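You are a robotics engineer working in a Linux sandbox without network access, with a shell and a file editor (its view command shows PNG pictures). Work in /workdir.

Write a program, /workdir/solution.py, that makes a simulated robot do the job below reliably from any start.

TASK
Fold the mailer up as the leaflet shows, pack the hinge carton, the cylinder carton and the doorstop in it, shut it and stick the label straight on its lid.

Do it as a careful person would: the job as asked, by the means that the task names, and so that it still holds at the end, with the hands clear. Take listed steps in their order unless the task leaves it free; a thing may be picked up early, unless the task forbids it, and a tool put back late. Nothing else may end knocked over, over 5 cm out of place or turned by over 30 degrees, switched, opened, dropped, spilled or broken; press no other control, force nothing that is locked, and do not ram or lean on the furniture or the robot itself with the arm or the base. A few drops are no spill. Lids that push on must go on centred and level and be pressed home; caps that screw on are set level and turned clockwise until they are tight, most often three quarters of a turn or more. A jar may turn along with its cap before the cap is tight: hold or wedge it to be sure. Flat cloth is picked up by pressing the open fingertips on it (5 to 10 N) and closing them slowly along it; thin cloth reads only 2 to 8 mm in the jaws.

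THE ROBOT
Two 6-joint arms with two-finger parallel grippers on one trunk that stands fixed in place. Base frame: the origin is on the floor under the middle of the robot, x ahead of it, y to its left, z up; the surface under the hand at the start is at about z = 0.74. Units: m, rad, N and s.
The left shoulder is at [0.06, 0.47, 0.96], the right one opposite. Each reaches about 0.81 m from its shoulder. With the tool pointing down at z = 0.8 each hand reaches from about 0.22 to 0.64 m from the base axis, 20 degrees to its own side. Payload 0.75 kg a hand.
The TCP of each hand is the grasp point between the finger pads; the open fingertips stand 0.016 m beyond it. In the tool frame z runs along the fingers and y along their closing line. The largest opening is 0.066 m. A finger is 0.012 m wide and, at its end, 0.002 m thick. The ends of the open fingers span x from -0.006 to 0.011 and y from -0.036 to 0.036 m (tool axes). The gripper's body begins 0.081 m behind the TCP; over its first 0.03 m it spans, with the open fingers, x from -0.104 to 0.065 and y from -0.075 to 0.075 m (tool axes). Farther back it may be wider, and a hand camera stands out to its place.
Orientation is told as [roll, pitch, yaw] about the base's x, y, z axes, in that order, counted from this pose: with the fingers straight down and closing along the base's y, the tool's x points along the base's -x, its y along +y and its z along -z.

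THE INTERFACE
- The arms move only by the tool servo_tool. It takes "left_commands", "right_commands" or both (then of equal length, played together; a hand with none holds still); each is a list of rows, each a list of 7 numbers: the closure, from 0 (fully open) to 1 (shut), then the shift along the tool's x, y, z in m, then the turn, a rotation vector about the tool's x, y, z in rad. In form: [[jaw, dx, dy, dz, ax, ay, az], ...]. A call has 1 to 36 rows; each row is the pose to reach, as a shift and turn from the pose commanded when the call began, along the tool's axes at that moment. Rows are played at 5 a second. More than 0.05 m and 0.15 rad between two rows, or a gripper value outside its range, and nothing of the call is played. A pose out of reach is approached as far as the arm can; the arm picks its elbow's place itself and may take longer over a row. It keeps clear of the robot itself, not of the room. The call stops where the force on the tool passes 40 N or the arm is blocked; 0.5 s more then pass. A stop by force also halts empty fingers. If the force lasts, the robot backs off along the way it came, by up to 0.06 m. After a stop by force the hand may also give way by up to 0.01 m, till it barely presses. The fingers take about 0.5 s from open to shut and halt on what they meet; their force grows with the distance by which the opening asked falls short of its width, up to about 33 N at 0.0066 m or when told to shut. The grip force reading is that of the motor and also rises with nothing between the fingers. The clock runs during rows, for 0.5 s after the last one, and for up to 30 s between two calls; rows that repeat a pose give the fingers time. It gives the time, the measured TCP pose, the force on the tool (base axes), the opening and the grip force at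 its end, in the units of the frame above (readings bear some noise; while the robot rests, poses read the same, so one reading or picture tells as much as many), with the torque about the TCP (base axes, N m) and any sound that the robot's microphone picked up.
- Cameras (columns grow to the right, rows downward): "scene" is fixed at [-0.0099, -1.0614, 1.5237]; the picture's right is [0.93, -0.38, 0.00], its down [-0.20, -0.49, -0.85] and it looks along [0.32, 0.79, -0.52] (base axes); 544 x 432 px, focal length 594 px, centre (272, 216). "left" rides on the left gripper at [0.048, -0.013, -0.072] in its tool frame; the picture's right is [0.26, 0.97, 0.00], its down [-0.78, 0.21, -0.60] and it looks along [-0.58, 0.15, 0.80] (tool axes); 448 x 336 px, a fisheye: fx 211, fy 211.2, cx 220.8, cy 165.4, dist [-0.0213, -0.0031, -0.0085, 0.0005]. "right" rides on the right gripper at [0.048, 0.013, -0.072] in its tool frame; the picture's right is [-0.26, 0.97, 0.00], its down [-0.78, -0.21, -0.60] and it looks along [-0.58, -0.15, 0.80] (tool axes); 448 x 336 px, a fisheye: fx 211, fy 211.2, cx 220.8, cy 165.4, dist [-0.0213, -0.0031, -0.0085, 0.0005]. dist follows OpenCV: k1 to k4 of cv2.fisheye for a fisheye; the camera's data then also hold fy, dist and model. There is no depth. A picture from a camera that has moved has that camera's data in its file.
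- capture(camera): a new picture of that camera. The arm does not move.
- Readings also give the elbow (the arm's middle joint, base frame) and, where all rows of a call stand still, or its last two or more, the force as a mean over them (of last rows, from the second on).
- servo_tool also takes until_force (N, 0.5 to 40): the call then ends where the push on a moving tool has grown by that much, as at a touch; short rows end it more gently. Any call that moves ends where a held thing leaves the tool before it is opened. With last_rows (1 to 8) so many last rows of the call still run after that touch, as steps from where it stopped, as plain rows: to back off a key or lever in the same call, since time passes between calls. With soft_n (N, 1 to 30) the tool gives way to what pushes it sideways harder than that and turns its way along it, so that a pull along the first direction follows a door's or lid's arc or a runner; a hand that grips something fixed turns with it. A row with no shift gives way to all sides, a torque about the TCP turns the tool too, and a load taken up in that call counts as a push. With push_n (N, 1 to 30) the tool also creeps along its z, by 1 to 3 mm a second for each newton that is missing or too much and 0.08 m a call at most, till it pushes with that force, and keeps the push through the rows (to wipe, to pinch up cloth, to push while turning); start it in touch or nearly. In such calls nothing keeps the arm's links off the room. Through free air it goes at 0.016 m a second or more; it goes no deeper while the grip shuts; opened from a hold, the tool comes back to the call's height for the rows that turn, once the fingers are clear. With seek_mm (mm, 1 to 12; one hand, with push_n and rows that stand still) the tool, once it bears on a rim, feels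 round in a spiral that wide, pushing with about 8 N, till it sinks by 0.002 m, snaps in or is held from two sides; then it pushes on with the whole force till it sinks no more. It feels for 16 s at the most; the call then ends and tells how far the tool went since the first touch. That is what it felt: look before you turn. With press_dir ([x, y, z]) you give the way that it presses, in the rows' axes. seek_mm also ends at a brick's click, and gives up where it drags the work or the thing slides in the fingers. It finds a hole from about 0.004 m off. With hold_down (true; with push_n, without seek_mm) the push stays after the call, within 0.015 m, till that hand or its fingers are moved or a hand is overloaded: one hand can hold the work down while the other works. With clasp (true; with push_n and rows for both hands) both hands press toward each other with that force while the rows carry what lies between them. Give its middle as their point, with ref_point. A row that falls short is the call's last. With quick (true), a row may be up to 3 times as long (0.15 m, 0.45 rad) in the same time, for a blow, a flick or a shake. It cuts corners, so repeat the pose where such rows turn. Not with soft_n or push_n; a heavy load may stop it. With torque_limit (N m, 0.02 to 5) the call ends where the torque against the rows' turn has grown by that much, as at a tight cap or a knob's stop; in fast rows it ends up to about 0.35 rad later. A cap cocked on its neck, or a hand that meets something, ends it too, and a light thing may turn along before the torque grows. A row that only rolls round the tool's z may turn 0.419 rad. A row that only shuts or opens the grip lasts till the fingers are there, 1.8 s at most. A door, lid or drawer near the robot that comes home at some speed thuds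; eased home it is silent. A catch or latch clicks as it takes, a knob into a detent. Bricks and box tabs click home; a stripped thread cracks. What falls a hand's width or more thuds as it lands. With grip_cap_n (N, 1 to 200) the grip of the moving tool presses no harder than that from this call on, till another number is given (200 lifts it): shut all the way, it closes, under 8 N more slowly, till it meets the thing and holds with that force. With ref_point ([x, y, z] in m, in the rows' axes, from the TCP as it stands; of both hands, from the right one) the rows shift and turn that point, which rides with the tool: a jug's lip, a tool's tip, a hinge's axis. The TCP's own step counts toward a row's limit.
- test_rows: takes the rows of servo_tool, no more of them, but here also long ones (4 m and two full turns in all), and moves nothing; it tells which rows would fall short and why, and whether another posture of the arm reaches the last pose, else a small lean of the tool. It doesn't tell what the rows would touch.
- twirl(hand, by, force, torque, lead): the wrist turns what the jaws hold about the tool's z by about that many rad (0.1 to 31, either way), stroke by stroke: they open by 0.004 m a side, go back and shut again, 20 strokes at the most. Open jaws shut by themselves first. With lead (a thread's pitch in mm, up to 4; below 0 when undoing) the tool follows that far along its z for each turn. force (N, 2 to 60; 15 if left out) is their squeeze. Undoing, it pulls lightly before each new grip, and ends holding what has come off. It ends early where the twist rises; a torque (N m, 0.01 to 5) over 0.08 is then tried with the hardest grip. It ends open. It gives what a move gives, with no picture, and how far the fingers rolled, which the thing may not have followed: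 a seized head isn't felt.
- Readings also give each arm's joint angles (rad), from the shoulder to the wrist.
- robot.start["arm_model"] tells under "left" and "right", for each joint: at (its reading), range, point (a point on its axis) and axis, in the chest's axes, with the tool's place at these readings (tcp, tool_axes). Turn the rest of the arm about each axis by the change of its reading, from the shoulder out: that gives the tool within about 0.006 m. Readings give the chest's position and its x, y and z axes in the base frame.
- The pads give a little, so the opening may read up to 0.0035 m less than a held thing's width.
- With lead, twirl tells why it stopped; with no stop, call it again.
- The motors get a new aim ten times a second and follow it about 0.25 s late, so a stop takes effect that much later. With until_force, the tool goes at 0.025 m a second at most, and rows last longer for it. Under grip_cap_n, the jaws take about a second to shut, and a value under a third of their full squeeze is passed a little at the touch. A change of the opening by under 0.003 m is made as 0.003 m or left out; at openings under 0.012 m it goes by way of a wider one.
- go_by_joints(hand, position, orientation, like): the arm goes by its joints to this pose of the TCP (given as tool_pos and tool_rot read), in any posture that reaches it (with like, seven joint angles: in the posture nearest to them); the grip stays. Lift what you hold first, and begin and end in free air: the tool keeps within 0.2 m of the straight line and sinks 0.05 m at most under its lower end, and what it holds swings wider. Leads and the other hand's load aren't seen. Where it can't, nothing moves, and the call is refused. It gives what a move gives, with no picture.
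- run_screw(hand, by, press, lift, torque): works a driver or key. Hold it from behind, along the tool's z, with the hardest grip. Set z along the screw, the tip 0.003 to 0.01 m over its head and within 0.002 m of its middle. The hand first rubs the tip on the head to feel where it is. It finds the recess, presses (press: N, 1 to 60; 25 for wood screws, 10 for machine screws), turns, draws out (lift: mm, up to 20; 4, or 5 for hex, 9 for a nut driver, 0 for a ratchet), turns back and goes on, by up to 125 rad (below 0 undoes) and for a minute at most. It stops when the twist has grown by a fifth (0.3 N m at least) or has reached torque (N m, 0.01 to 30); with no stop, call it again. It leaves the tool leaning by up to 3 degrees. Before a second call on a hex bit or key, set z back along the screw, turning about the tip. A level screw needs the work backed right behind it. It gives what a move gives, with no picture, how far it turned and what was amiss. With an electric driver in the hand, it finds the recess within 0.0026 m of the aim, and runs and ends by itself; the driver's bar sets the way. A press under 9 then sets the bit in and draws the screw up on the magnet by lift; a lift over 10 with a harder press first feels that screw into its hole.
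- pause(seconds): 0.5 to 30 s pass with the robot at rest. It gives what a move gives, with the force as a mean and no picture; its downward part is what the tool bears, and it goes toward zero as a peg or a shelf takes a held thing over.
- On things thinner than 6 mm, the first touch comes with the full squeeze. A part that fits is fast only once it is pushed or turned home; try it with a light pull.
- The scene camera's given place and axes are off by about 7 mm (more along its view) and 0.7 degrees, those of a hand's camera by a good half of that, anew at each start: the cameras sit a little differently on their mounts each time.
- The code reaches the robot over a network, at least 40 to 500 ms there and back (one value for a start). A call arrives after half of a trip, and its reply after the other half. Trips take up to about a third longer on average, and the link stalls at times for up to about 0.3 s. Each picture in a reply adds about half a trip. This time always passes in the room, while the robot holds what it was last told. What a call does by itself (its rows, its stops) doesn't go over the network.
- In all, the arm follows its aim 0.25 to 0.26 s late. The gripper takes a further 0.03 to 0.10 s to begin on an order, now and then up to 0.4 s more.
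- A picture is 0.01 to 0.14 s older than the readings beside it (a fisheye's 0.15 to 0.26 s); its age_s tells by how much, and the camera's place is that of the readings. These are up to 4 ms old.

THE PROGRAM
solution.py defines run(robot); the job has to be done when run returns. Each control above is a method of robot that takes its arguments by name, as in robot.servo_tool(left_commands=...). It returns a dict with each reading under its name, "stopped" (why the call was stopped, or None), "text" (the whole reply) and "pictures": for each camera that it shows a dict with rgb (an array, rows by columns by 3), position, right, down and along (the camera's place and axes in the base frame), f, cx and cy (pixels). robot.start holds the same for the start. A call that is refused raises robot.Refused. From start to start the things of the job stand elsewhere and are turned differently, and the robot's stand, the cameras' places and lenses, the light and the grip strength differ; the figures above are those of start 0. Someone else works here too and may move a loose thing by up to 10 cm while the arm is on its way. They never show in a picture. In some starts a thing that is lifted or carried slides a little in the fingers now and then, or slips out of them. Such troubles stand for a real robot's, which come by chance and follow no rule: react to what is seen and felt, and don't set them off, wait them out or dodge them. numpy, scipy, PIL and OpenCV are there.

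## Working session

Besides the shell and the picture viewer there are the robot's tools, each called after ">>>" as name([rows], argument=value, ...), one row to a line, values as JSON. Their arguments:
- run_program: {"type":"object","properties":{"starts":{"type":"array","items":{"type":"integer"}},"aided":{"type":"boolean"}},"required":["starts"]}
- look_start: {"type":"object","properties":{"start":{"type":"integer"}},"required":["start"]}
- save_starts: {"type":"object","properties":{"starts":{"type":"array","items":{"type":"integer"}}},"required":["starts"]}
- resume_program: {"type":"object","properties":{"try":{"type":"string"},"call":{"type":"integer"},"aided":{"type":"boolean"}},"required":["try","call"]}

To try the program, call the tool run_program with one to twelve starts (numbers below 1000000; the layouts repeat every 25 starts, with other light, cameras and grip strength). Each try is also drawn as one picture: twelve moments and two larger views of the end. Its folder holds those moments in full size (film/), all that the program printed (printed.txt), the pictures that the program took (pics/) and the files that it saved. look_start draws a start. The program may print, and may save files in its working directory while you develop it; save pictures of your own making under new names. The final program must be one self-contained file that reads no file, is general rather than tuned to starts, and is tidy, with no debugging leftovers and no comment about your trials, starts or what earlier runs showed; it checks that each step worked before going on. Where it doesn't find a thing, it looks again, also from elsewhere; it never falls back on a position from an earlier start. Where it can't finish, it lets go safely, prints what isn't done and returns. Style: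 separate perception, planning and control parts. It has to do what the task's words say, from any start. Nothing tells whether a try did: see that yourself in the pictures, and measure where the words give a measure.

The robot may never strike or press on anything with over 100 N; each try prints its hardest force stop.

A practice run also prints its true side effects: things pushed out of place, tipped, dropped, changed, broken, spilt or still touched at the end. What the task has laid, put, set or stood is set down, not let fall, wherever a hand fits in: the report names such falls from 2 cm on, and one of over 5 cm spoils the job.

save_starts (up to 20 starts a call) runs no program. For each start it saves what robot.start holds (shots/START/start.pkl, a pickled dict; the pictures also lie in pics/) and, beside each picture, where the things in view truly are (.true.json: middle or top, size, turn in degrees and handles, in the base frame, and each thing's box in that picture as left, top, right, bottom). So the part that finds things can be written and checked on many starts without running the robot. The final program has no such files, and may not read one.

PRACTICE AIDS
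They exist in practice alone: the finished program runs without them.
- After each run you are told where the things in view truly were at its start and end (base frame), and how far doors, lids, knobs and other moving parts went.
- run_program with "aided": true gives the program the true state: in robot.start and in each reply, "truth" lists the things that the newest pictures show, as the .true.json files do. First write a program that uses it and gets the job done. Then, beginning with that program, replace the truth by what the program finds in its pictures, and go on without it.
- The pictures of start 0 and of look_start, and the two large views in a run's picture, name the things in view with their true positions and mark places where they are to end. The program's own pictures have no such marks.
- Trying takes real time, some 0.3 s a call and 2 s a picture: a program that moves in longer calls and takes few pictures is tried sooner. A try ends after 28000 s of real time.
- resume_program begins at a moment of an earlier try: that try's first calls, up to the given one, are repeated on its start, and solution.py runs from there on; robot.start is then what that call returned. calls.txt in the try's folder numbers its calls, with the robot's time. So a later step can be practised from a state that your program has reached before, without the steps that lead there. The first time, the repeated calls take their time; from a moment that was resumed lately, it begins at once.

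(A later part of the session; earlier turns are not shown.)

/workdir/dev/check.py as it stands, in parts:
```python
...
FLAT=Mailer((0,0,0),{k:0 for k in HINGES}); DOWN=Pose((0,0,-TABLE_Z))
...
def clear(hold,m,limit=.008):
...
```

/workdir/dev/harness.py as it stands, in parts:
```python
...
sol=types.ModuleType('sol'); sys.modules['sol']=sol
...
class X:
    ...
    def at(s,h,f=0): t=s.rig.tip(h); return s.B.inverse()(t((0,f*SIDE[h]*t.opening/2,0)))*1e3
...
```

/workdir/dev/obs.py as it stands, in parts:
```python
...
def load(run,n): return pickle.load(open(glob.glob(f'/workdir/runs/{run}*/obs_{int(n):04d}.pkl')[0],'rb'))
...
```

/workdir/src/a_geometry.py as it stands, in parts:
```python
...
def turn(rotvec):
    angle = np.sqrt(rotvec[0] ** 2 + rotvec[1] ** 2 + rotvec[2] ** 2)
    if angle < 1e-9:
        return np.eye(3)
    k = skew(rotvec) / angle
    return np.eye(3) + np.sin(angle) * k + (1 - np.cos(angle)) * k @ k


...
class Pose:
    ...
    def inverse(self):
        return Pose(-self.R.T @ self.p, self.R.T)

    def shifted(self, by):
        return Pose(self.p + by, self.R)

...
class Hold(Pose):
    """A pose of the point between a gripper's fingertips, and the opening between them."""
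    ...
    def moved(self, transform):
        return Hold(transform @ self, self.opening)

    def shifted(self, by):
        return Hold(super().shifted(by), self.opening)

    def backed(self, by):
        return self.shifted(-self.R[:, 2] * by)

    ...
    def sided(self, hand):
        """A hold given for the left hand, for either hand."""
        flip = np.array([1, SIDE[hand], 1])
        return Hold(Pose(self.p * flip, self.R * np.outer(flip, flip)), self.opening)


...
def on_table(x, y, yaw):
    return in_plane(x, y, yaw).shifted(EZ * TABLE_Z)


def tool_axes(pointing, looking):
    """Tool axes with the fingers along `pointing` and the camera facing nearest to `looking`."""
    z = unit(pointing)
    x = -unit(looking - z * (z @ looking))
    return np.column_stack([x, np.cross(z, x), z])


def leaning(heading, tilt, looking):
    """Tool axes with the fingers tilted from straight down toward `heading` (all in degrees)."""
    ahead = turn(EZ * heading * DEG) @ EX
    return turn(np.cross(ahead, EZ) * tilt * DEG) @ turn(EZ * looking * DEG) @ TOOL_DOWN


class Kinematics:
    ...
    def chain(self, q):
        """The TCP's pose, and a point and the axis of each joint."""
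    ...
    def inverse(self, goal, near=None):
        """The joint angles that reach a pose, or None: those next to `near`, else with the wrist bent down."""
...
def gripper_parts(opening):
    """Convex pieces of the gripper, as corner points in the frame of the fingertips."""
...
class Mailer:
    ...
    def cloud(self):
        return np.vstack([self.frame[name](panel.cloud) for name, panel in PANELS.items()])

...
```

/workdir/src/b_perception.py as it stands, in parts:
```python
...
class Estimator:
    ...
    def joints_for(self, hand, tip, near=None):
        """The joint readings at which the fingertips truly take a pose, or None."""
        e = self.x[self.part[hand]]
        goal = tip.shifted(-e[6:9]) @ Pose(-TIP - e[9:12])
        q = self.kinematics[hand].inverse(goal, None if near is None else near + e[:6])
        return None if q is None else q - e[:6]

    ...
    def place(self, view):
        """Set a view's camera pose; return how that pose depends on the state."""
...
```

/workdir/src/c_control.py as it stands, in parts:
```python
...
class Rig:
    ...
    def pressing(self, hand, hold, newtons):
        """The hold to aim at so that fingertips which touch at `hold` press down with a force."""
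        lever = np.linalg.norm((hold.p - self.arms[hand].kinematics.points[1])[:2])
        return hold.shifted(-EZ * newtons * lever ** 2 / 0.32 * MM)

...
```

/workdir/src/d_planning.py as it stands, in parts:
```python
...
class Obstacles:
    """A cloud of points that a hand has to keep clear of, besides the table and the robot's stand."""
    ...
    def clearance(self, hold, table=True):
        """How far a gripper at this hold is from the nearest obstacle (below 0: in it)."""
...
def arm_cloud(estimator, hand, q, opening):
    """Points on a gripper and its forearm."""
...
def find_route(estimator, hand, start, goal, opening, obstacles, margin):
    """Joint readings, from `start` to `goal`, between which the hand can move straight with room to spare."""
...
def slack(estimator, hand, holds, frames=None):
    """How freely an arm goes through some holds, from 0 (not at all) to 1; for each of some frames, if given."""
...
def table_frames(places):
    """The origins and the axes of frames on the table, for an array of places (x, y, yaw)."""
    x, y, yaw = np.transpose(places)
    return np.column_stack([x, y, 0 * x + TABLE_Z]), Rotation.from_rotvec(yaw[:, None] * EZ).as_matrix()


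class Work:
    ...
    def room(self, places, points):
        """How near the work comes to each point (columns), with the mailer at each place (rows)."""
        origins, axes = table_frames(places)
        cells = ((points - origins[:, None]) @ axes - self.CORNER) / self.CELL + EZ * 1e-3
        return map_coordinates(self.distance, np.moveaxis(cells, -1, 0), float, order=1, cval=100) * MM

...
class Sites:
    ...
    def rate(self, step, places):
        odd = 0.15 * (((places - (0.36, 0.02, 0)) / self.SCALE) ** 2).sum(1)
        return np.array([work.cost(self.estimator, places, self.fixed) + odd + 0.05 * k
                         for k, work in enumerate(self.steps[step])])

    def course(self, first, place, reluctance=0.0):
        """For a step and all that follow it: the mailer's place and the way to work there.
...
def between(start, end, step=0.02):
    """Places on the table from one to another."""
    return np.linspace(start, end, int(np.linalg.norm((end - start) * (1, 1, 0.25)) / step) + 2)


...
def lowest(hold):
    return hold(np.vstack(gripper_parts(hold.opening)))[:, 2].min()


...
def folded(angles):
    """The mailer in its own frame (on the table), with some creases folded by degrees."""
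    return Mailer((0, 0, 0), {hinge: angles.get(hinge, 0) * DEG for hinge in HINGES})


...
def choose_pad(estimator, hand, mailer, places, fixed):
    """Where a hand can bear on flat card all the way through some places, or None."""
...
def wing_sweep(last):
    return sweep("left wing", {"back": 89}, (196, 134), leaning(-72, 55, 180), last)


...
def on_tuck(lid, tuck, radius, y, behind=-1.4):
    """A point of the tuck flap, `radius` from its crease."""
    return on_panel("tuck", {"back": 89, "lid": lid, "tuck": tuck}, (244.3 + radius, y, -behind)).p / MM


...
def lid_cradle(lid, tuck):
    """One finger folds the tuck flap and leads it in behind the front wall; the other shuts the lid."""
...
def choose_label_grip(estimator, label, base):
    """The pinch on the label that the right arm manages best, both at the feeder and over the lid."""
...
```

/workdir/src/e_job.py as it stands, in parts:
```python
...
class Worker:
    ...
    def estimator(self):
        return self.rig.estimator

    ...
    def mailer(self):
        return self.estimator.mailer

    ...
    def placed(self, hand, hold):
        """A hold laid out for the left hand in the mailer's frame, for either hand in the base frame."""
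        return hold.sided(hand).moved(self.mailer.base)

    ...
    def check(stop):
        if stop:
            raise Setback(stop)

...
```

```bash
cd /workdir; sed -n 1,150p src/a_geometry.py; ls runs/074_start20/film; grep -nE "^ *(23[0-9]) " runs/074_start20/calls.txt | cut -c1-250
```

```text
"""Fold a roll-end mailer, pack three things in it, shut it and stick a label on its lid.

Parts: geometry (arms, cameras, the card), perception, control, planning, and the job itself.
Lengths are in metres and angles in radians, unless a name or a comment says mm or degrees.
"""
import collections
import contextlib
import functools
import heapq
import re

import cv2
import numpy as np
from scipy.ndimage import distance_transform_edt, gaussian_filter, map_coordinates
from scipy.spatial import ConvexHull, cKDTree
from scipy.spatial.transform import Rotation

# ======================================================================================
# Geometry
# ======================================================================================

HANDS = ("left", "right")
SIDE = {"left": 1, "right": -1}
OTHER = {"left": "right", "right": "left"}
EX, EY, EZ = np.eye(3)
MM, DEG = 0.001, np.pi / 180
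TABLE_Z = 0.74
TOOL_DOWN = np.diag([-1.0, 1.0, -1.0])
TIP = np.array([5.0, 0.0, 16.0]) * MM       # the point between the fingertips, from the TCP
MAX_OPENING = 0.066


class Setback(Exception):
    """A step that could not be done."""


def unit(v):
    v = np.asarray(v, float)
    return v / (np.linalg.norm(v, axis=-1, keepdims=True) + 1e-12)


def wrap(angle, period=2 * np.pi):
    return (angle + period / 2) % period - period / 2


def skew(v):
    return np.array([[0, -v[2], v[1]], [v[2], 0, -v[0]], [-v[1], v[0], 0]])


def turn(rotvec):
    angle = np.sqrt(rotvec[0] ** 2 + rotvec[1] ** 2 + rotvec[2] ** 2)
    if angle < 1e-9:
        return np.eye(3)
    k = skew(rotvec) / angle
    return np.eye(3) + np.sin(angle) * k + (1 - np.cos(angle)) * k @ k


def rotvec(matrix):
    return Rotation.from_matrix(matrix).as_rotvec()


class Pose:
    """A rigid transform; `a @ b` chains two, `a(points)` maps points."""

    def __init__(self, p=(0, 0, 0), R=None):
        self.p = np.array(p, float)
        self.R = np.eye(3) if R is None else np.array(R, float)

    def __matmul__(self, other):
        return Pose(self.p + self.R @ other.p, self.R @ other.R)

    def __call__(self, points):
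        return np.asarray(points, float) @ self.R.T + self.p

    def inverse(self):
        return Pose(-self.R.T @ self.p, self.R.T)

    def shifted(self, by):
        return Pose(self.p + by, self.R)

    def toward(self, other, share):
        spin = turn(rotvec(self.R.T @ other.R) * share)
        return Pose(self.p + (other.p - self.p) * share, self.R @ spin)

    def gap(self, other):
        """Distance and angle to another pose."""
        return np.linalg.norm(other.p - self.p), np.linalg.norm(rotvec(self.R.T @ other.R))


class Hold(Pose):
    """A pose of the point between a gripper's fingertips, and the opening between them."""

    def __init__(self, pose, opening):
        super().__init__(pose.p, pose.R)
        self.opening = opening

    def moved(self, transform):
        return Hold(transform @ self, self.opening)

    def shifted(self, by):
        return Hold(super().shifted(by), self.opening)

    def backed(self, by):
        return self.shifted(-self.R[:, 2] * by)

    def opened(self, opening):
        return Hold(self, opening)

    def toward(self, other, share):
        return Hold(super().toward(other, share), self.opening + (other.opening - self.opening) * share)

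    def sided(self, hand):
        """A hold given for the left hand, for either hand."""
        flip = np.array([1, SIDE[hand], 1])
        return Hold(Pose(self.p * flip, self.R * np.outer(flip, flip)), self.opening)


def about(point, spin):
    """The transform that turns by a rotation vector about a point."""
    R = turn(spin)
    return Pose(point - R @ point, R)


def in_plane(x, y, yaw):
    return Pose((x, y, 0), turn(EZ * yaw))


def on_table(x, y, yaw):
    return in_plane(x, y, yaw).shifted(EZ * TABLE_Z)


def tool_axes(pointing, looking):
    """Tool axes with the fingers along `pointing` and the camera facing nearest to `looking`."""
    z = unit(pointing)
    x = -unit(looking - z * (z @ looking))
    return np.column_stack([x, np.cross(z, x), z])


def leaning(heading, tilt, looking):
    """Tool axes with the fingers tilted from straight down toward `heading` (all in degrees)."""
    ahead = turn(EZ * heading * DEG) @ EX
    return turn(np.cross(ahead, EZ) * tilt * DEG) @ turn(EZ * looking * DEG) @ TOOL_DOWN


class Kinematics:
    """The six joints of one arm, from the robot's own description of it."""

    JOINTS = [0, 1, 3, 4, 5, 6]
    STRAIGHT = 0.27         # the elbow's angle with the arm all but stretched

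00_0s.png
01_29s.png
02_58s.png
03_86s.png
04_111s.png
05_135s.png
06_171s.png
07_209s.png
08_263s.png
09_331s.png
10_398s.png
11_472s.png
230:230 436.0 s capture
231:231 436.1 s capture
232:232 437.2 s servo_tool
233:233 438.6 s servo_tool
234:234 439.5 s servo_tool
235:235 440.7 s servo_tool
236:236 443.1 s servo_tool
237:237 444.2 s servo_tool
238:238 446.6 s servo_tool
239:239 447.9 s servo_tool
```

```bash
cd /workdir; cat > /tmp/t1.py <<'E'
import sys; sys.path.insert(0,'/workdir/dev')
from job import *
sol.print=print
job,n=pickle.load(open('/workdir/runs/074_start20/ck_6.pkl','rb'))
m=job.mailer; print(m.place)
c=job.sites.course('right back ear',m.place); print([(np.round(p*[1e3,1e3,57.3])) for p,w in c])
print(job.sites.rate('right back ear',m.place[None]))
places=between(m.place,c[0][0])
for h in HANDS:
    pad=choose_pad(job.estimator,h,m,places,job.fixed); print(h,[i for i,p in enumerate(PADS) if p is pad],pad.p, job.estimator.joints_for(h,job.placed(h,pad)), job.rig.arms[h].kinematics.points[1])
    print(job.rig.pressing(h,job.placed(h,pad),10).p-job.placed(h,pad).p)
print(job.label.place, job.rig.arms['right'].trim)
E
python3 /tmp/t1.py; ls runs/074_start20/pics | grep -E "^2[345]"; cat dev/harness.py | head -70
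```

```text
[ 0.4  0.1 -0. ]
[array([335., 130.,  10.]), array([355.,  55.,  -5.]), array([355.,  10.,   0.]), array([355.,  10.,   0.])]
[[inf]
 [inf]
 [inf]]
left [11] [0.  0.2 0. ] [ 0.5  0.5  1.9 -0.   0.7 -0.5] [0.1 0.5 1. ]
[ 0.  0. -0.]
right [25] [0.  0.2 0. ] [0.9 0.6 1.8 0.  0.4 1.2] [ 0.1 -0.5  1. ]
[ 0.  0. -0.]
[ 0.5 -0.3  0.1] [ 0.  0. -0. -0. -0.  0.]
232_left.json
232_left.png
242_left.json
242_left.png
246_right.json
246_right.png
249_left.json
249_left.png
253_right.json
253_right.png
import re
import sys, os, glob, pickle, time, types
import numpy as np, cv2
def build():
    return ''.join(open(f).read() for f in sorted(glob.glob('/workdir/src/[a-z]_*.py')))
sol=types.ModuleType('sol'); sys.modules['sol']=sol
for f in sorted(glob.glob('/workdir/src/[a-z]_*.py')): exec(compile(open(f).read(),f,'exec'),sol.__dict__)
from sol import *
np.set_printoptions(precision=1,suppress=True,linewidth=170)
def draw(view,mailer=None,S=1.5):
    im=cv2.resize(view.rgb.astype(np.uint8)[:,:,::-1],None,fx=S,fy=S,interpolation=cv2.INTER_CUBIC)
    if mailer is not None:
        E=Edges(mailer,view)
        if len(E.index):
          off,w=E.search(view,np.full(len(E.index),2.5)); ok=(w>.2)&(abs(off)<1.6)
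          for p,o,k in zip((E.pixels+.5)*S-.5,E.outline,ok): cv2.circle(im,(int(round(p[0])),int(round(p[1]))),1,((0,255,0) if o else (255,255,0)) if k else ((0,0,255) if o else (255,0,255)),-1)
    return im if view.name=='scene' else im[::-1,::-1].copy()
def grid(ims,n):
    h=max(i.shape[0] for i in ims); w=max(i.shape[1] for i in ims)
    ims=[np.pad(i,((0,h-i.shape[0]),(0,w-i.shape[1]),(0,0))) for i in ims]; ims+=[ims[0]*0]*(-len(ims)%n)
    return np.vstack([np.hstack(ims[r:r+n]) for r in range(0,len(ims),n)])
def short(n): return n.replace('mailer ','').replace(' wall','').replace('lid wing','wing').replace(' flap','')
class Logged:
    def __init__(s,robot,n=0): s._r=robot; s.n=n; s.start=robot.start; s.Refused=robot.Refused; s.truth={}; s.fresh={}; s.time=0; s._note(robot.start)
    def _note(s,r):
        s.time=r.get('time_s',s.time)
        t=r.get('truth')
        if t and r.get('pictures'):
            for x in (t['things'] if isinstance(t,dict) else t): s.truth[short(x['name'])]=x; s.fresh[short(x['name'])]=x
    def __getattr__(s,k):
        if k.startswith('_'): raise AttributeError(k)
        f=getattr(s._r,k)
        def g(**kw):
            try: r=f(**kw)
            finally: s.n+=1
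            s._note(r)
            for l in r['text'].splitlines():
                if not (re.match(r'(left|right)_[a-z_ ]+:|chest |time_s',l) or 'allow a turn' in l or 'stops so far' in l or l=='taken'): print(f'  [{s.n}]',l[:300])
            return r
        return g
    def angles(s):
        f,s.fresh=s.fresh,{}
        m=f.get('mailer')
        for w,sg in(('back',1),('front',-1)):
            e=f.get('left '+w+' ear') or f.get('right '+w+' ear')
            if m and e and w not in f and abs(e['now'])<8:
                d=turn(-EZ*(m['yaw']+90)*DEG)@(np.array(e['centre'])-m['centre']); a=np.arctan2(d[2],sg*d[0]-.0615)/DEG
                if abs(a)>4: f[w+'~']={'now':a}
        return (f"mailer {m['centre']} {m['yaw']+90} t{m['tilt']} " if m else '')+' '.join(f"{k.replace('right ','R').replace('left ','L')}={v['now']:.0f}" for k,v in f.items() if 'now' in v and abs(v['now'])>.6)
def save(obj,rig,name):
    r=rig.robot; rig.robot=None; pickle.dump((obj,r.n),open(f'ck_{name}.pkl','wb')); rig.robot=r; print(f'CHECKPOINT {name} call {r.n} t={r.time}')
def restore(robot,run,name):
    obj,n=pickle.load(open(glob.glob(f'/workdir/runs/{run}*/ck_{name}.pkl')[0],'rb'))
    rig=obj if isinstance(obj,Rig) else obj.rig
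    for a in rig.arms.values(): a.__dict__.setdefault('trim',np.zeros(6))
    rig.robot=Logged(robot,n); return obj
SHOTS=[]
def shot(rig,label,names=('left','right','scene'),overlay=False):
    vs=[]
    for n in names:
        v=rig.look(n); vs.append(v); im=draw(v,rig.estimator.mailer if overlay else None,1 if n!='scene' else .8235)[:336]
        cv2.putText(im,label,(5,20),0,.6,(0,255,255),2); SHOTS.append(im)
    print(label,'|',rig.robot.angles(),'|',*[f'{h[0]}:{rig.estimator.mailer.base.inverse()(rig.tip(h).p)*1e3} Fz{rig.arms[h].force[2]:.0f} o{rig.arms[h].opening*1e3:.1f}' for h in HANDS])
    pickle.dump((vs,rig.estimator,dict(rig.robot.truth)),open(f'shot_{len(SHOTS):03d}.pkl','wb'))
    cv2.imwrite('shots.png',grid(SHOTS[-24:],4))
    return vs
class X:
    """experiment helper: holds are for the left hand in the mailer frame"""
    def __init__(s,rig): s.rig=rig; s.est=rig.estimator
    @property
```

View /workdir/runs/074_start20/film/11_472s.png

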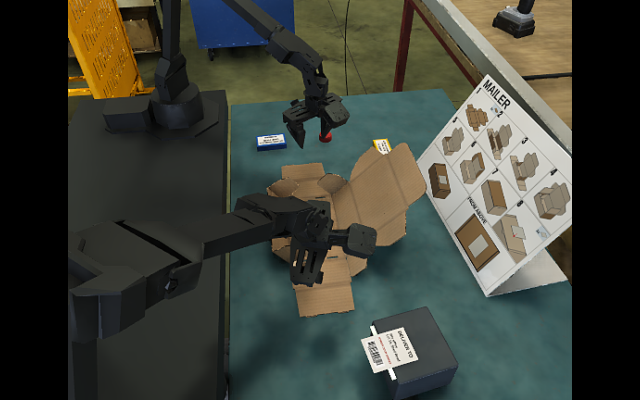

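```bash
cd /workdir; cat > /tmp/t1.py <<'E'
import sys; sys.path.insert(0,'/workdir/dev')
from job import *
sol.print=print
np.set_printoptions(precision=3)
job,n=pickle.load(open('/workdir/runs/074_start18/ck_16a.pkl','rb'))
job0,n=pickle.load(open('/workdir/runs/074_start18/ck_16.pkl','rb'))
est=job.estimator
grip=choose_label_grip(job0.estimator,job0.label,job0.mailer.base)
print(90-grip.bend/DEG,grip.axes)
over,down=grip.lay(LID_LEVEL)
spot=job.mailer.base@LABEL_SPOT
q=est.joints_for('right',down[-1].moved(spot)); print(q)
B=job.mailer.base.inverse()
print('right joints',B(est.kinematics['right'].chain(q)[1])*1e3)
print('right parts',[np.round(B(down[-1].moved(spot)(p.mean(0)))*1e3) for p in gripper_parts(0)])
ql=job.rig.arms['left'].q; print('left now',ql,B(est.tip('left',ql).p))
ob=Obstacles([arm_cloud(est,'right',q,0)])
q0=est.joints_for('left',VIEWPOINTS[1].moved(job.mailer.base)); q1=est.joints_for('left',LID_HOLD.shifted(EZ*.035).moved(spot))
r=find_route(est,'left',q0,q1,0,Obstacles([job.mailer.cloud(),arm_cloud(est,'right',q,0),*job.fixed]),.022)
print(r)
for a,b in zip(r[:-1],r[1:]):
  for s in np.linspace(0,1,8):
    qq=a+(b-a)*s; h=Hold(est.tip('left',qq),.06); print(np.round(B(h.p)*1e3),ob.clearance(h),np.round(B(h(gripper_parts(0)[6].mean(0)))*1e3), np.round(B(est.kinematics['left'].chain(qq)[1][4])*1e3))
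E
python3 /tmp/t1.py; ls runs/074_start18/film; ls runs/074_start18/pics | tail -30 | tr '\n' ' '
```

```text
38.0 [[-0.159 -0.788  0.595]
 [-0.966  0.    -0.259]
 [ 0.204 -0.616 -0.761]]
[ 1.29   0.895  1.091 -0.722  1.35   0.081]
right joints [[-280.474 -491.47   171.9  ]
 [-280.474 -491.47   220.   ]
 [-215.045 -228.123  361.196]
 [-170.89   -50.624  280.416]
 [-148.855   38.224  240.071]
 [ -85.705   12.159  160.582]]
right parts [array([-50.,  -7., 100.]), array([-80.,   4., 127.]), array([-37.,  -7., 110.]), array([-56.,   4., 145.]), array([-84.,  12., 156.]), array([-130.,   32.,  216.]), array([-81.,  83., 152.]), array([-84., -39., 157.])]
left now [ 0.618  0.016  1.911  0.471  0.888 -0.297] [-0.009  0.161  0.22 ]
[array([ 0.71 , -0.03 ,  2.39 ,  0.643,  0.316, -0.552]), array([0.703, 0.777, 1.008, 0.631, 1.242, 0.061]), array([0.749, 0.856, 1.004, 0.644, 1.155, 0.057])]
[-60. 190. 120.] 0.03540314784359773 [-37. 202. 258.] [-110.  285.  309.]
[-35. 152. 129.] 0.009601527513719179 [  0. 169. 264.] [-70. 253. 319.]
[-12. 117. 137.] 0.00900274110308107 [ 35. 139. 268.] [-32. 223. 326.]
[  8.  85. 142.] 0.019528615615121765 [ 66. 111. 268.] [  4. 195. 332.]
[ 26.  58. 146.] 0.004239150735250113 [ 94.  85. 266.] [ 37. 170. 334.]
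[ 41.  35. 147.] 0.021046840507556005 [119.  63. 261.] [ 66. 147. 334.]
[ 53.  17. 146.] 0.025363764565154268 [139.  44. 253.] [ 92. 127. 332.]
[ 61.   4. 143.] 0.031603449504121126 [156.  29. 244.] [114. 111. 328.]
[ 61.   4. 143.] 0.03160344950412124 [156.  29. 244.] [114. 111. 328.]
[ 60.   0. 137.] 0.028115720998167767 [154.  26. 238.] [113. 107. 322.]
[ 58.  -3. 131.] 0.025701567288874072 [153.  22. 232.] [112. 103. 316.]
[ 57.  -7. 125.] 0.021171458313654024 [151.  19. 226.] [110. 100. 310.]
[ 55. -10. 119.] 0.01628392176938076 [150.  15. 220.] [109.  96. 304.]
[ 54. -13. 113.] 0.014626123997399862 [148.  12. 214.] [107.  93. 298.]
[ 52. -17. 107.] 0.011402597287383964 [146.   9. 207.] [105.  90. 292.]
[ 50. -20. 100.] 0.011139054523020109 [145.   5. 201.] [103.  86. 286.]
00_0s.png
01_49s.png
02_72s.png
03_115s.png
04_172s.png
05_243s.png
06_307s.png
07_428s.png
08_596s.png
09_786s.png
10_872s.png
11_971s.png
506_right.json 506_right.png 520_left.json 520_left.png 523_right.json 523_right.png 526_right.json 526_right.png 535_left.json 535_left.png 538_right.json 538_right.png 542_right.json 542_right.png 550_left.json 550_left.png 553_right.json 553_right.png 568_left.json 568_left.png 571_right.json 571_right.png 574_left.json 574_left.png 577_right.json 577_right.png 600_left.json 600_left.png 604_right.json 604_right.png 
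```

```bash
cd /workdir; cat > /tmp/t1.py <<'E'
import sys; sys.path.insert(0,'/workdir/dev')
from job import *
import check
sol.print=print
np.set_printoptions(precision=2)
job,n=pickle.load(open('/workdir/runs/074_start4/ck_15.pkl','rb'))
est=job.estimator
print(job.mailer.place)
print([round(float(slack(est,h,[x.moved(job.mailer.base) for x in hs])),2) for h,hs in STEPS['box'][0].strokes])
fold,shut=lid_cradle(27,45)
lids=[27,27,43,51,53,54,55,56,63,69,76,84,91]
for y,d,op in [(28,(-.38,-.6,-.7),54),(45,(-.38,-.6,-.7),54),(60,(-.38,-.6,-.7),54),(28,(-.3,-.6,-.7),54),(45,(-.3,-.6,-.7),54),(28,(-.38,-.75,-.55),40),(45,(-.38,-.75,-.55),40),(45,(-.33,-.75,-.55),40),(28,(-.35,-.85,-.4),40)]:
    B=[at((67+gap,y,33),tool_axes(np.array(d),EX),op) for gap in (14,-2)]
    sl=[round(float(slack(est,'left',[h.moved(on_table(*p)) for h in B])),2) for p in [(.355,.01,0),(.365,-.008,-5*DEG),(.375,-.02,-8*DEG),(.38,-.03,-10*DEG)]]
    m=check.FLAT.folded({**TRAY,'lid':27,'tuck':44,'left wing':88,'right wing':88})
    oth=min(check.between(B[1],h.sided('right')) for h in fold+shut)
    print(y,d,op,sl,'low',round(lowest(B[1])*1e3),'oth',round(oth*1e3),check.clear(B[1],m,.012), np.round(B[1](np.array([[0,op/2e3,0],[0,-op/2e3,0]]))*1e3).tolist())
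E
python3 /tmp/t1.py
```

```text
[ 0.37 -0.01 -0.09]
[1.0, 0.0, 1.0, 1.0, 1.0, 0.2, 1.0, 1.0, 0.92]
28 (-0.38, -0.6, -0.7) 54 [1.0, 0.04, 0.0, 0.0] low 13 oth 27 ['floor:f++10', 'back:f+-2', 'back:f--2', 'lid:eye-2', 'lid:f--1', 'Lback ear:f++4', 'Lback ear:b++8', 'Louter:f++3', 'Louter:b++8', 'Ltop:f++9', 'Linner:f++8', 'Linner:b++11', 'Lwing:eye-2', 'Lwing:f++7'] [[65.0, 48.0, 15.0], [65.0, 8.0, 51.0]]
45 (-0.38, -0.6, -0.7) 54 [1.0, 0.59, 0.0, 0.0] low 13 oth 26 ['floor:f++10', 'back:f+-2', 'back:f--2', 'lid:f--1', 'lid:eye+2', 'Lback ear:f++2', 'Louter:f++2', 'Louter:b++11', 'Ltop:f++8', 'Linner:f++7', 'Lwing:eye+3', 'Lwing:f++11'] [[65.0, 65.0, 15.0], [65.0, 25.0, 51.0]]
60 (-0.38, -0.6, -0.7) 54 [1.0, 0.97, 0.0, 0.0] low 13 oth 25 ['floor:f++10', 'back:f+-2', 'back:f--2', 'lid:f--1', 'lid:eye+9', 'Lback ear:f++1', 'Louter:f+-0', 'Linner:f++5', 'Lwing:eye+8'] [[65.0, 80.0, 15.0], [65.0, 40.0, 51.0]]
28 (-0.3, -0.6, -0.7) 54 [1.0, 1.0, 0.0, 0.0] low 13 oth 22 ['floor:f++10', 'back:f--2', 'back:f+-2', 'lid:eye-7', 'lid:f--2', 'Lback ear:f++0', 'Lback ear:b++4', 'Louter:f+-1', 'Louter:b++4', 'Ltop:f++4', 'Ltop:b++7', 'Linner:f++4', 'Linner:b++7', 'Lwing:eye-7', 'Lwing:f++2'] [[65.0, 48.0, 15.0], [65.0, 8.0, 51.0]]
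45 (-0.3, -0.6, -0.7) 54 [1.0, 1.0, 0.0, 0.0] low 13 oth 21 ['floor:f++10', 'back:f--2', 'back:f+-2', 'lid:eye-3', 'lid:f--2', 'Lback ear:f+-0', 'Louter:f+-1', 'Louter:b++9', 'Ltop:f++4', 'Ltop:b++10', 'Linner:f++4', 'Lwing:eye-3', 'Lwing:f++10'] [[65.0, 65.0, 15.0], [65.0, 25.0, 51.0]]
28 (-0.38, -0.75, -0.55) 40 [1.0, 0.23, 0.0, 0.0] low 9 oth 25 ['floor:f++11', 'back:f+-2', 'back:f--2', 'lid:eye-2', 'lid:f--1', 'Lback ear:f++4', 'Lback ear:b++8', 'Louter:f++4', 'Louter:eye+4', 'Ltop:eye+6', 'Ltop:f++9', 'Linner:f++9', 'Linner:eye+11', 'Lwing:eye-1', 'Lwing:f++8'] [[65.0, 40.0, 17.0], [65.0, 16.0, 49.0]]
45 (-0.38, -0.75, -0.55) 40 [1.0, 0.61, 0.0, 0.0] low 9 oth 35 ['floor:f++11', 'back:f--2', 'back:f+-2', 'lid:f--1', 'lid:eye+10', 'Lback ear:f++3', 'Lback ear:b++11', 'Louter:f++2', 'Louter:b++9', 'Ltop:f++10', 'Ltop:b++11', 'Linner:f++7', 'Lwing:eye+9', 'Lwing:f-+12'] [[65.0, 57.0, 17.0], [65.0, 33.0, 49.0]]
45 (-0.33, -0.75, -0.55) 40 [1.0, 1.0, 0.0, 0.0] low 11 oth 33 ['floor:f++11', 'back:f--2', 'back:f+-2', 'lid:f--2', 'lid:eye+8', 'Lback ear:f++1', 'Lback ear:b++10', 'Louter:f++0', 'Louter:b++8', 'Ltop:b++10', 'Ltop:f++10', 'Linner:f++5', 'Lwing:eye+8', 'Lwing:f-+10'] [[65.0, 57.0, 17.0], [65.0, 33.0, 49.0]]
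28 (-0.35, -0.85, -0.4) 40 [1.0, 0.17, 0.0, 0.0] low -8 oth 38 ['floor:f++10', 'back:f--2', 'back:f+-2', 'lid:f--1', 'lid:eye+5', 'Lback ear:f++3', 'Lback ear:eye+5', 'Louter:eye+1', 'Louter:f++2', 'Ltop:eye+3', 'Ltop:body+9', 'Linner:f++7', 'Linner:eye+8', 'Lwing:eye+4', 'Lwing:f-+9'] [[65.0, 37.0, 15.0], [65.0, 19.0, 51.0]]
```

```bash
cd /workdir; cat > /tmp/t1.py <<'E'
import sys; sys.path.insert(0,'/workdir/dev')
from job import *
import check
sol.print=print
np.set_printoptions(precision=1,linewidth=200)
job,n=pickle.load(open('/workdir/runs/074_start4/ck_15.pkl','rb'))
est=job.estimator
w=STEPS['box'][0]
xs=np.arange(.32,.385,.01); ys=np.arange(-.05,.08,.015)
names='cradle backstop tuck lidhold inbox Lpinch Lsweep Rpinch Rsweep'.split()
for yaw in (-8,0,8):
    print('yaw',yaw,'   y:',np.round(ys*1e3))
    for x in xs:
        P=np.array([(x,y,yaw*DEG) for y in ys]); fr=table_frames(P)
        S=np.array([slack(est,h,hs,fr) for h,hs in w.strokes]); room=w.room(P,job.sites.fixed).min(1)
        print(round(x*1e3),' '.join(f'{names[k][:4]}{s:.1f}/{r*1e3:2.0f}' if s<1 else f'   ok  /{r*1e3:2.0f}' for k,s,r in zip(S.argmin(0),S.min(0),room)))
E
python3 /tmp/t1.py
```

```text
yaw -8    y: [-50. -35. -20.  -5.  10.  25.  40.  55.  70.]
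320 back0.0/ 5 Lpin0.5/ 5 Rswe0.8/ 5 Rswe0.7/ 5 Rswe0.5/ 5 Rswe0.4/ 5 Rswe0.3/ 5 Rswe0.1/ 6 Rswe0.0/ 6
330 back0.0/10 Lpin0.0/10 back0.7/10 Rswe0.7/10 Rswe0.5/10 Rswe0.4/10 Rswe0.3/10 Rswe0.1/10 Rpin0.0/10
340 back0.0/16 back0.0/16 back0.2/16 Rswe0.7/16 Rswe0.5/16 Rswe0.4/16 Rswe0.3/16 Rswe0.1/16 Rpin0.0/16
350 back0.0/24 back0.0/24 back0.0/24 back0.2/24 Rswe0.6/24 Rswe0.4/24 Rswe0.3/24 Rpin0.0/24 Rpin0.0/24
360 back0.0/24 back0.0/26 back0.0/26 back0.0/26 back0.2/30 Rswe0.4/31 Rswe0.3/31 Rpin0.0/32 Rpin0.0/32
370 back0.0/22 back0.0/26 back0.0/26 back0.0/26 back0.0/28 back0.2/29 Rpin0.0/27 Rpin0.0/26 Rpin0.0/25
380 back0.0/20 back0.0/25 back0.0/24 back0.0/22 back0.0/22 back0.0/20 Rpin0.0/18 Rpin0.0/16 Rpin0.0/16
yaw 0    y: [-50. -35. -20.  -5.  10.  25.  40.  55.  70.]
320 inbo0.0/ 6 inbo0.6/ 6 Lswe0.9/ 6 Lswe1.0/ 6 Rswe1.0/ 6 Rswe0.9/ 6 Rswe0.7/ 6 Rpin0.3/ 6 Rpin0.0/ 6
330 inbo0.0/12 inbo0.2/12 Lswe0.9/12    ok  /12    ok  /12 Rswe0.9/12 Rpin0.7/12 Rpin0.0/12 Rpin0.0/12
340 inbo0.0/19 inbo0.0/19 Lswe0.9/19    ok  /19    ok  /19 Rswe0.9/19 Rpin0.3/19 Rpin0.0/19 Rpin0.0/19
350 inbo0.0/22 inbo0.0/26 inbo0.7/26    ok  /26    ok  /26 Rpin0.7/26 Rpin0.0/26 Rpin0.0/26 Rpin0.0/26
360 back0.0/20 inbo0.0/25 inbo0.3/26    ok  /26 Rpin1.0/26 Rpin0.2/31 Rpin0.0/33 Rpin0.0/33 Rpin0.0/33
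370 back0.0/20 inbo0.0/23 inbo0.0/26 Lpin0.8/26 Rpin0.6/26 Rpin0.0/29 Rpin0.0/34 Rpin0.0/34 Rpin0.0/35
380 back0.0/17 back0.0/21 inbo0.0/26 Lpin0.3/26 Rpin0.0/26 Rpin0.0/27 Rpin0.0/25 Rpin0.0/25 Rpin0.0/27
yaw 8    y: [-50. -35. -20.  -5.  10.  25.  40.  55.  70.]
320 inbo0.0/ 4 inbo0.0/ 4 Lswe0.4/ 4 Lswe0.5/ 4 Lswe0.7/ 4 Lswe0.8/ 4 Rpin0.3/ 4 Rpin0.0/ 5 Rpin0.0/ 5
330 inbo0.0/11 inbo0.0/10 Lswe0.4/10 Lswe0.5/10 Lswe0.7/10 Rpin0.7/10 Rpin0.0/10 Rpin0.0/10 Rpin0.0/10
340 inbo0.0/19 inbo0.0/19 Lswe0.4/18 Lswe0.5/18 Lswe0.7/18 Rpin0.2/18 Rpin0.0/18 Rpin0.0/18 Rpin0.0/18
350 inbo0.0/15 inbo0.0/22 inbo0.1/26 Lswe0.6/26 Rpin0.7/26 Rpin0.0/27 Rpin0.0/27 Rpin0.0/27 Rpin0.0/27
360 inbo0.0/14 inbo0.0/18 inbo0.0/21 Lswe0.6/24 Rpin0.1/23 Rpin0.0/23 Rpin0.0/31 Rpin0.0/35 Rpin0.0/35
370 inbo0.0/14 inbo0.0/15 inbo0.0/19 inbo0.5/20 Rpin0.0/20 Rpin0.0/20 Rpin0.0/27 Rpin0.0/37 Rpin0.0/43
380 inbo0.0/14 inbo0.0/14 inbo0.0/15 Rpin0.0/19 Rpin0.0/17 Rpin0.0/16 Rpin0.0/24 Rpin0.0/33 Rpin0.0/44
```

```bash
cd /workdir; cat > /tmp/t1.py <<'E'
import sys; sys.path.insert(0,'/workdir/dev')
from job import *
import check
sol.print=print
np.set_printoptions(precision=1,linewidth=200)
job,n=pickle.load(open('/workdir/runs/074_start4/ck_15.pkl','rb'))
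est=job.estimator
xs=np.arange(.33,.395,.015); ys=np.arange(-.05,.08,.015)
def show(tag,h,hs):
    print(tag)
    for x in xs:
        print('  ',round(x*1e3),' | '.join(''.join('#' if s>.5 else '+' if s>0 else '.' for s in slack(est,h,[k.sided(h) for k in hs],table_frames(np.array([(x,y,yaw*DEG) for y in ys])))) for yaw in (-10,-5,0,5,10)))
def tp(lean):
    above, down = (at(on_tuck(0, 0, radius, 62), turn(-EX*lean*DEG)@leaning(0, - 1, -90), 50) for radius in (20, -8))
    return [above.shifted(EY * 0.065), above, down]
for l in (0,10,20): show(f'pinch {l}','right',tp(l))
for y,d,op in [(28,(-.38,-.6,-.7),54),(42,(-.32,-.72,-.6),46),(55,(-.28,-.78,-.55),40)]:
    B=[at((67+gap,y,33),tool_axes(np.array(d),EX),op) for gap in (14,-2)]
    show(f'back {y}','left',B+[B[0].backed(.06)])
    m=check.FLAT.folded({**TRAY,'lid':27,'tuck':44,'left wing':88,'right wing':88})
    print(round(lowest(B[1])*1e3),check.clear(B[1],m,.006))
show('sweep','right',sum(wing_sweep(177),[]))
show('cradle','right',sum(lid_cradle(27,45),[]))
show('tuck','right',TUCK_TAKE+TUCK_FOLD+TUCK_LEAVE)
show('lidhold','left',[LID_HOLD.moved(LABEL_SPOT)])
E
python3 /tmp/t1.py
```

```text
pinch 0
   330 ########. | #######+. | #######.. | ######+.. | ######...
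   345 #######+. | #######.. | ######... | #####+... | #####....
   360 #######.. | ######... | #####+... | #####.... | ####.....
   375 ######... | #####.... | ####+.... | ####..... | ###......
   390 #####.... | ####+.... | ###+..... | ###...... | ##.......
pinch 10
   330 ######### | ######### | ######### | ######### | ########.
   345 ######### | ######### | ######### | ########. | #######..
   360 ######### | ######### | ########. | #######.. | ######...
   375 ######### | ########. | #######.. | ######... | #####....
   390 ########. | #######.. | ######... | #####.... | ####.....
pinch 20
   330 ######### | ######### | ######### | ######### | #########
   345 ######### | ######### | ######### | ######### | #########
   360 ######### | ######### | ######### | ######### | ########+
   375 ######### | ######### | ######### | ########+ | #######+.
   390 ######### | ######### | ######### | ########. | ######+..
back 28
   330 ..+###### | +######## | ######### | ######### | #########
   345 ....##### | .+####### | ######### | ######### | #########
   360 .....+### | ...+##### | .######## | ######### | #########
   375 .......+# | ....+#### | ..+###### | ######### | #########
   390 ......... | ......+## | ...+##### | .+####### | #########
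13 ['back:f+-2', 'back:f--2', 'lid:eye-2', 'lid:f--1', 'Lback ear:f++4', 'Louter:f++3', 'Lwing:eye-2']
back 42
   330 +######## | ######### | ######### | ######### | #########
   345 .+####### | ######### | ######### | ######### | #########
   360 ..+###### | +######## | ######### | ######### | #########
   375 ....+#### | .+####### | ######### | ######### | #########
   390 ......+## | ...+##### | +######## | ######### | #########
13 ['back:f+-2', 'back:f--2', 'lid:f--2', 'lid:eye+3', 'Lback ear:f++0', 'Louter:f+-0', 'Louter:b++6', 'Linner:f++5', 'Lwing:eye+2']
back 55
   330 ######### | ######### | ######### | ######### | #########
   345 ######### | ######### | ######### | ######### | #########
   360 .+####### | ######### | ######### | ######### | #########
   375 ..++##### | +######## | ######### | ######### | #########
   390 ....+#### | .+####### | ######### | ######### | #########
11 ['back:f+-3', 'back:f--3', 'lid:f--3', 'Lback ear:f+-1', 'Louter:f+-2', 'Linner:f++3', 'Lwing:f-+5']
sweep
   330 ####++++. | ######+++ | ######### | ######### | #########
   345 ####++++. | ######+++ | ######### | ######### | #########
   360 ####++++. | #######++ | ######### | ######### | #########
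   375 ####++++. | #######++ | ######### | ######### | #########
   390 #####+++. | #######++ | ######### | ######### | #########
cradle
   330 ######### | ######### | ######### | ######### | #########
   345 ######### | ######### | ######### | ######### | #########
   360 ######### | ######### | ######### | ######### | #########
   375 ########+ | ######### | ######### | ######### | #########
   390 ########. | ########+ | ######### | ######### | #########
tuck
   330 ######### | ######### | ######### | ######### | #########
   345 ######### | ######### | ######### | ######### | #########
   360 ######### | ######### | ######### | ######### | #########
   375 ######### | ######### | ######### | ######### | #########
   390 ######### | ######### | ######### | ######### | #########
lidhold
   330 ######### | ######### | ######### | ######### | #########
   345 .######## | ######### | ######### | ######### | #########
   360 ..####### | .######## | ######### | ######### | #########
   375 ...###### | ..####### | .######## | ######### | #########
   390 ....##### | ...###### | ..####### | .######## | #########
```

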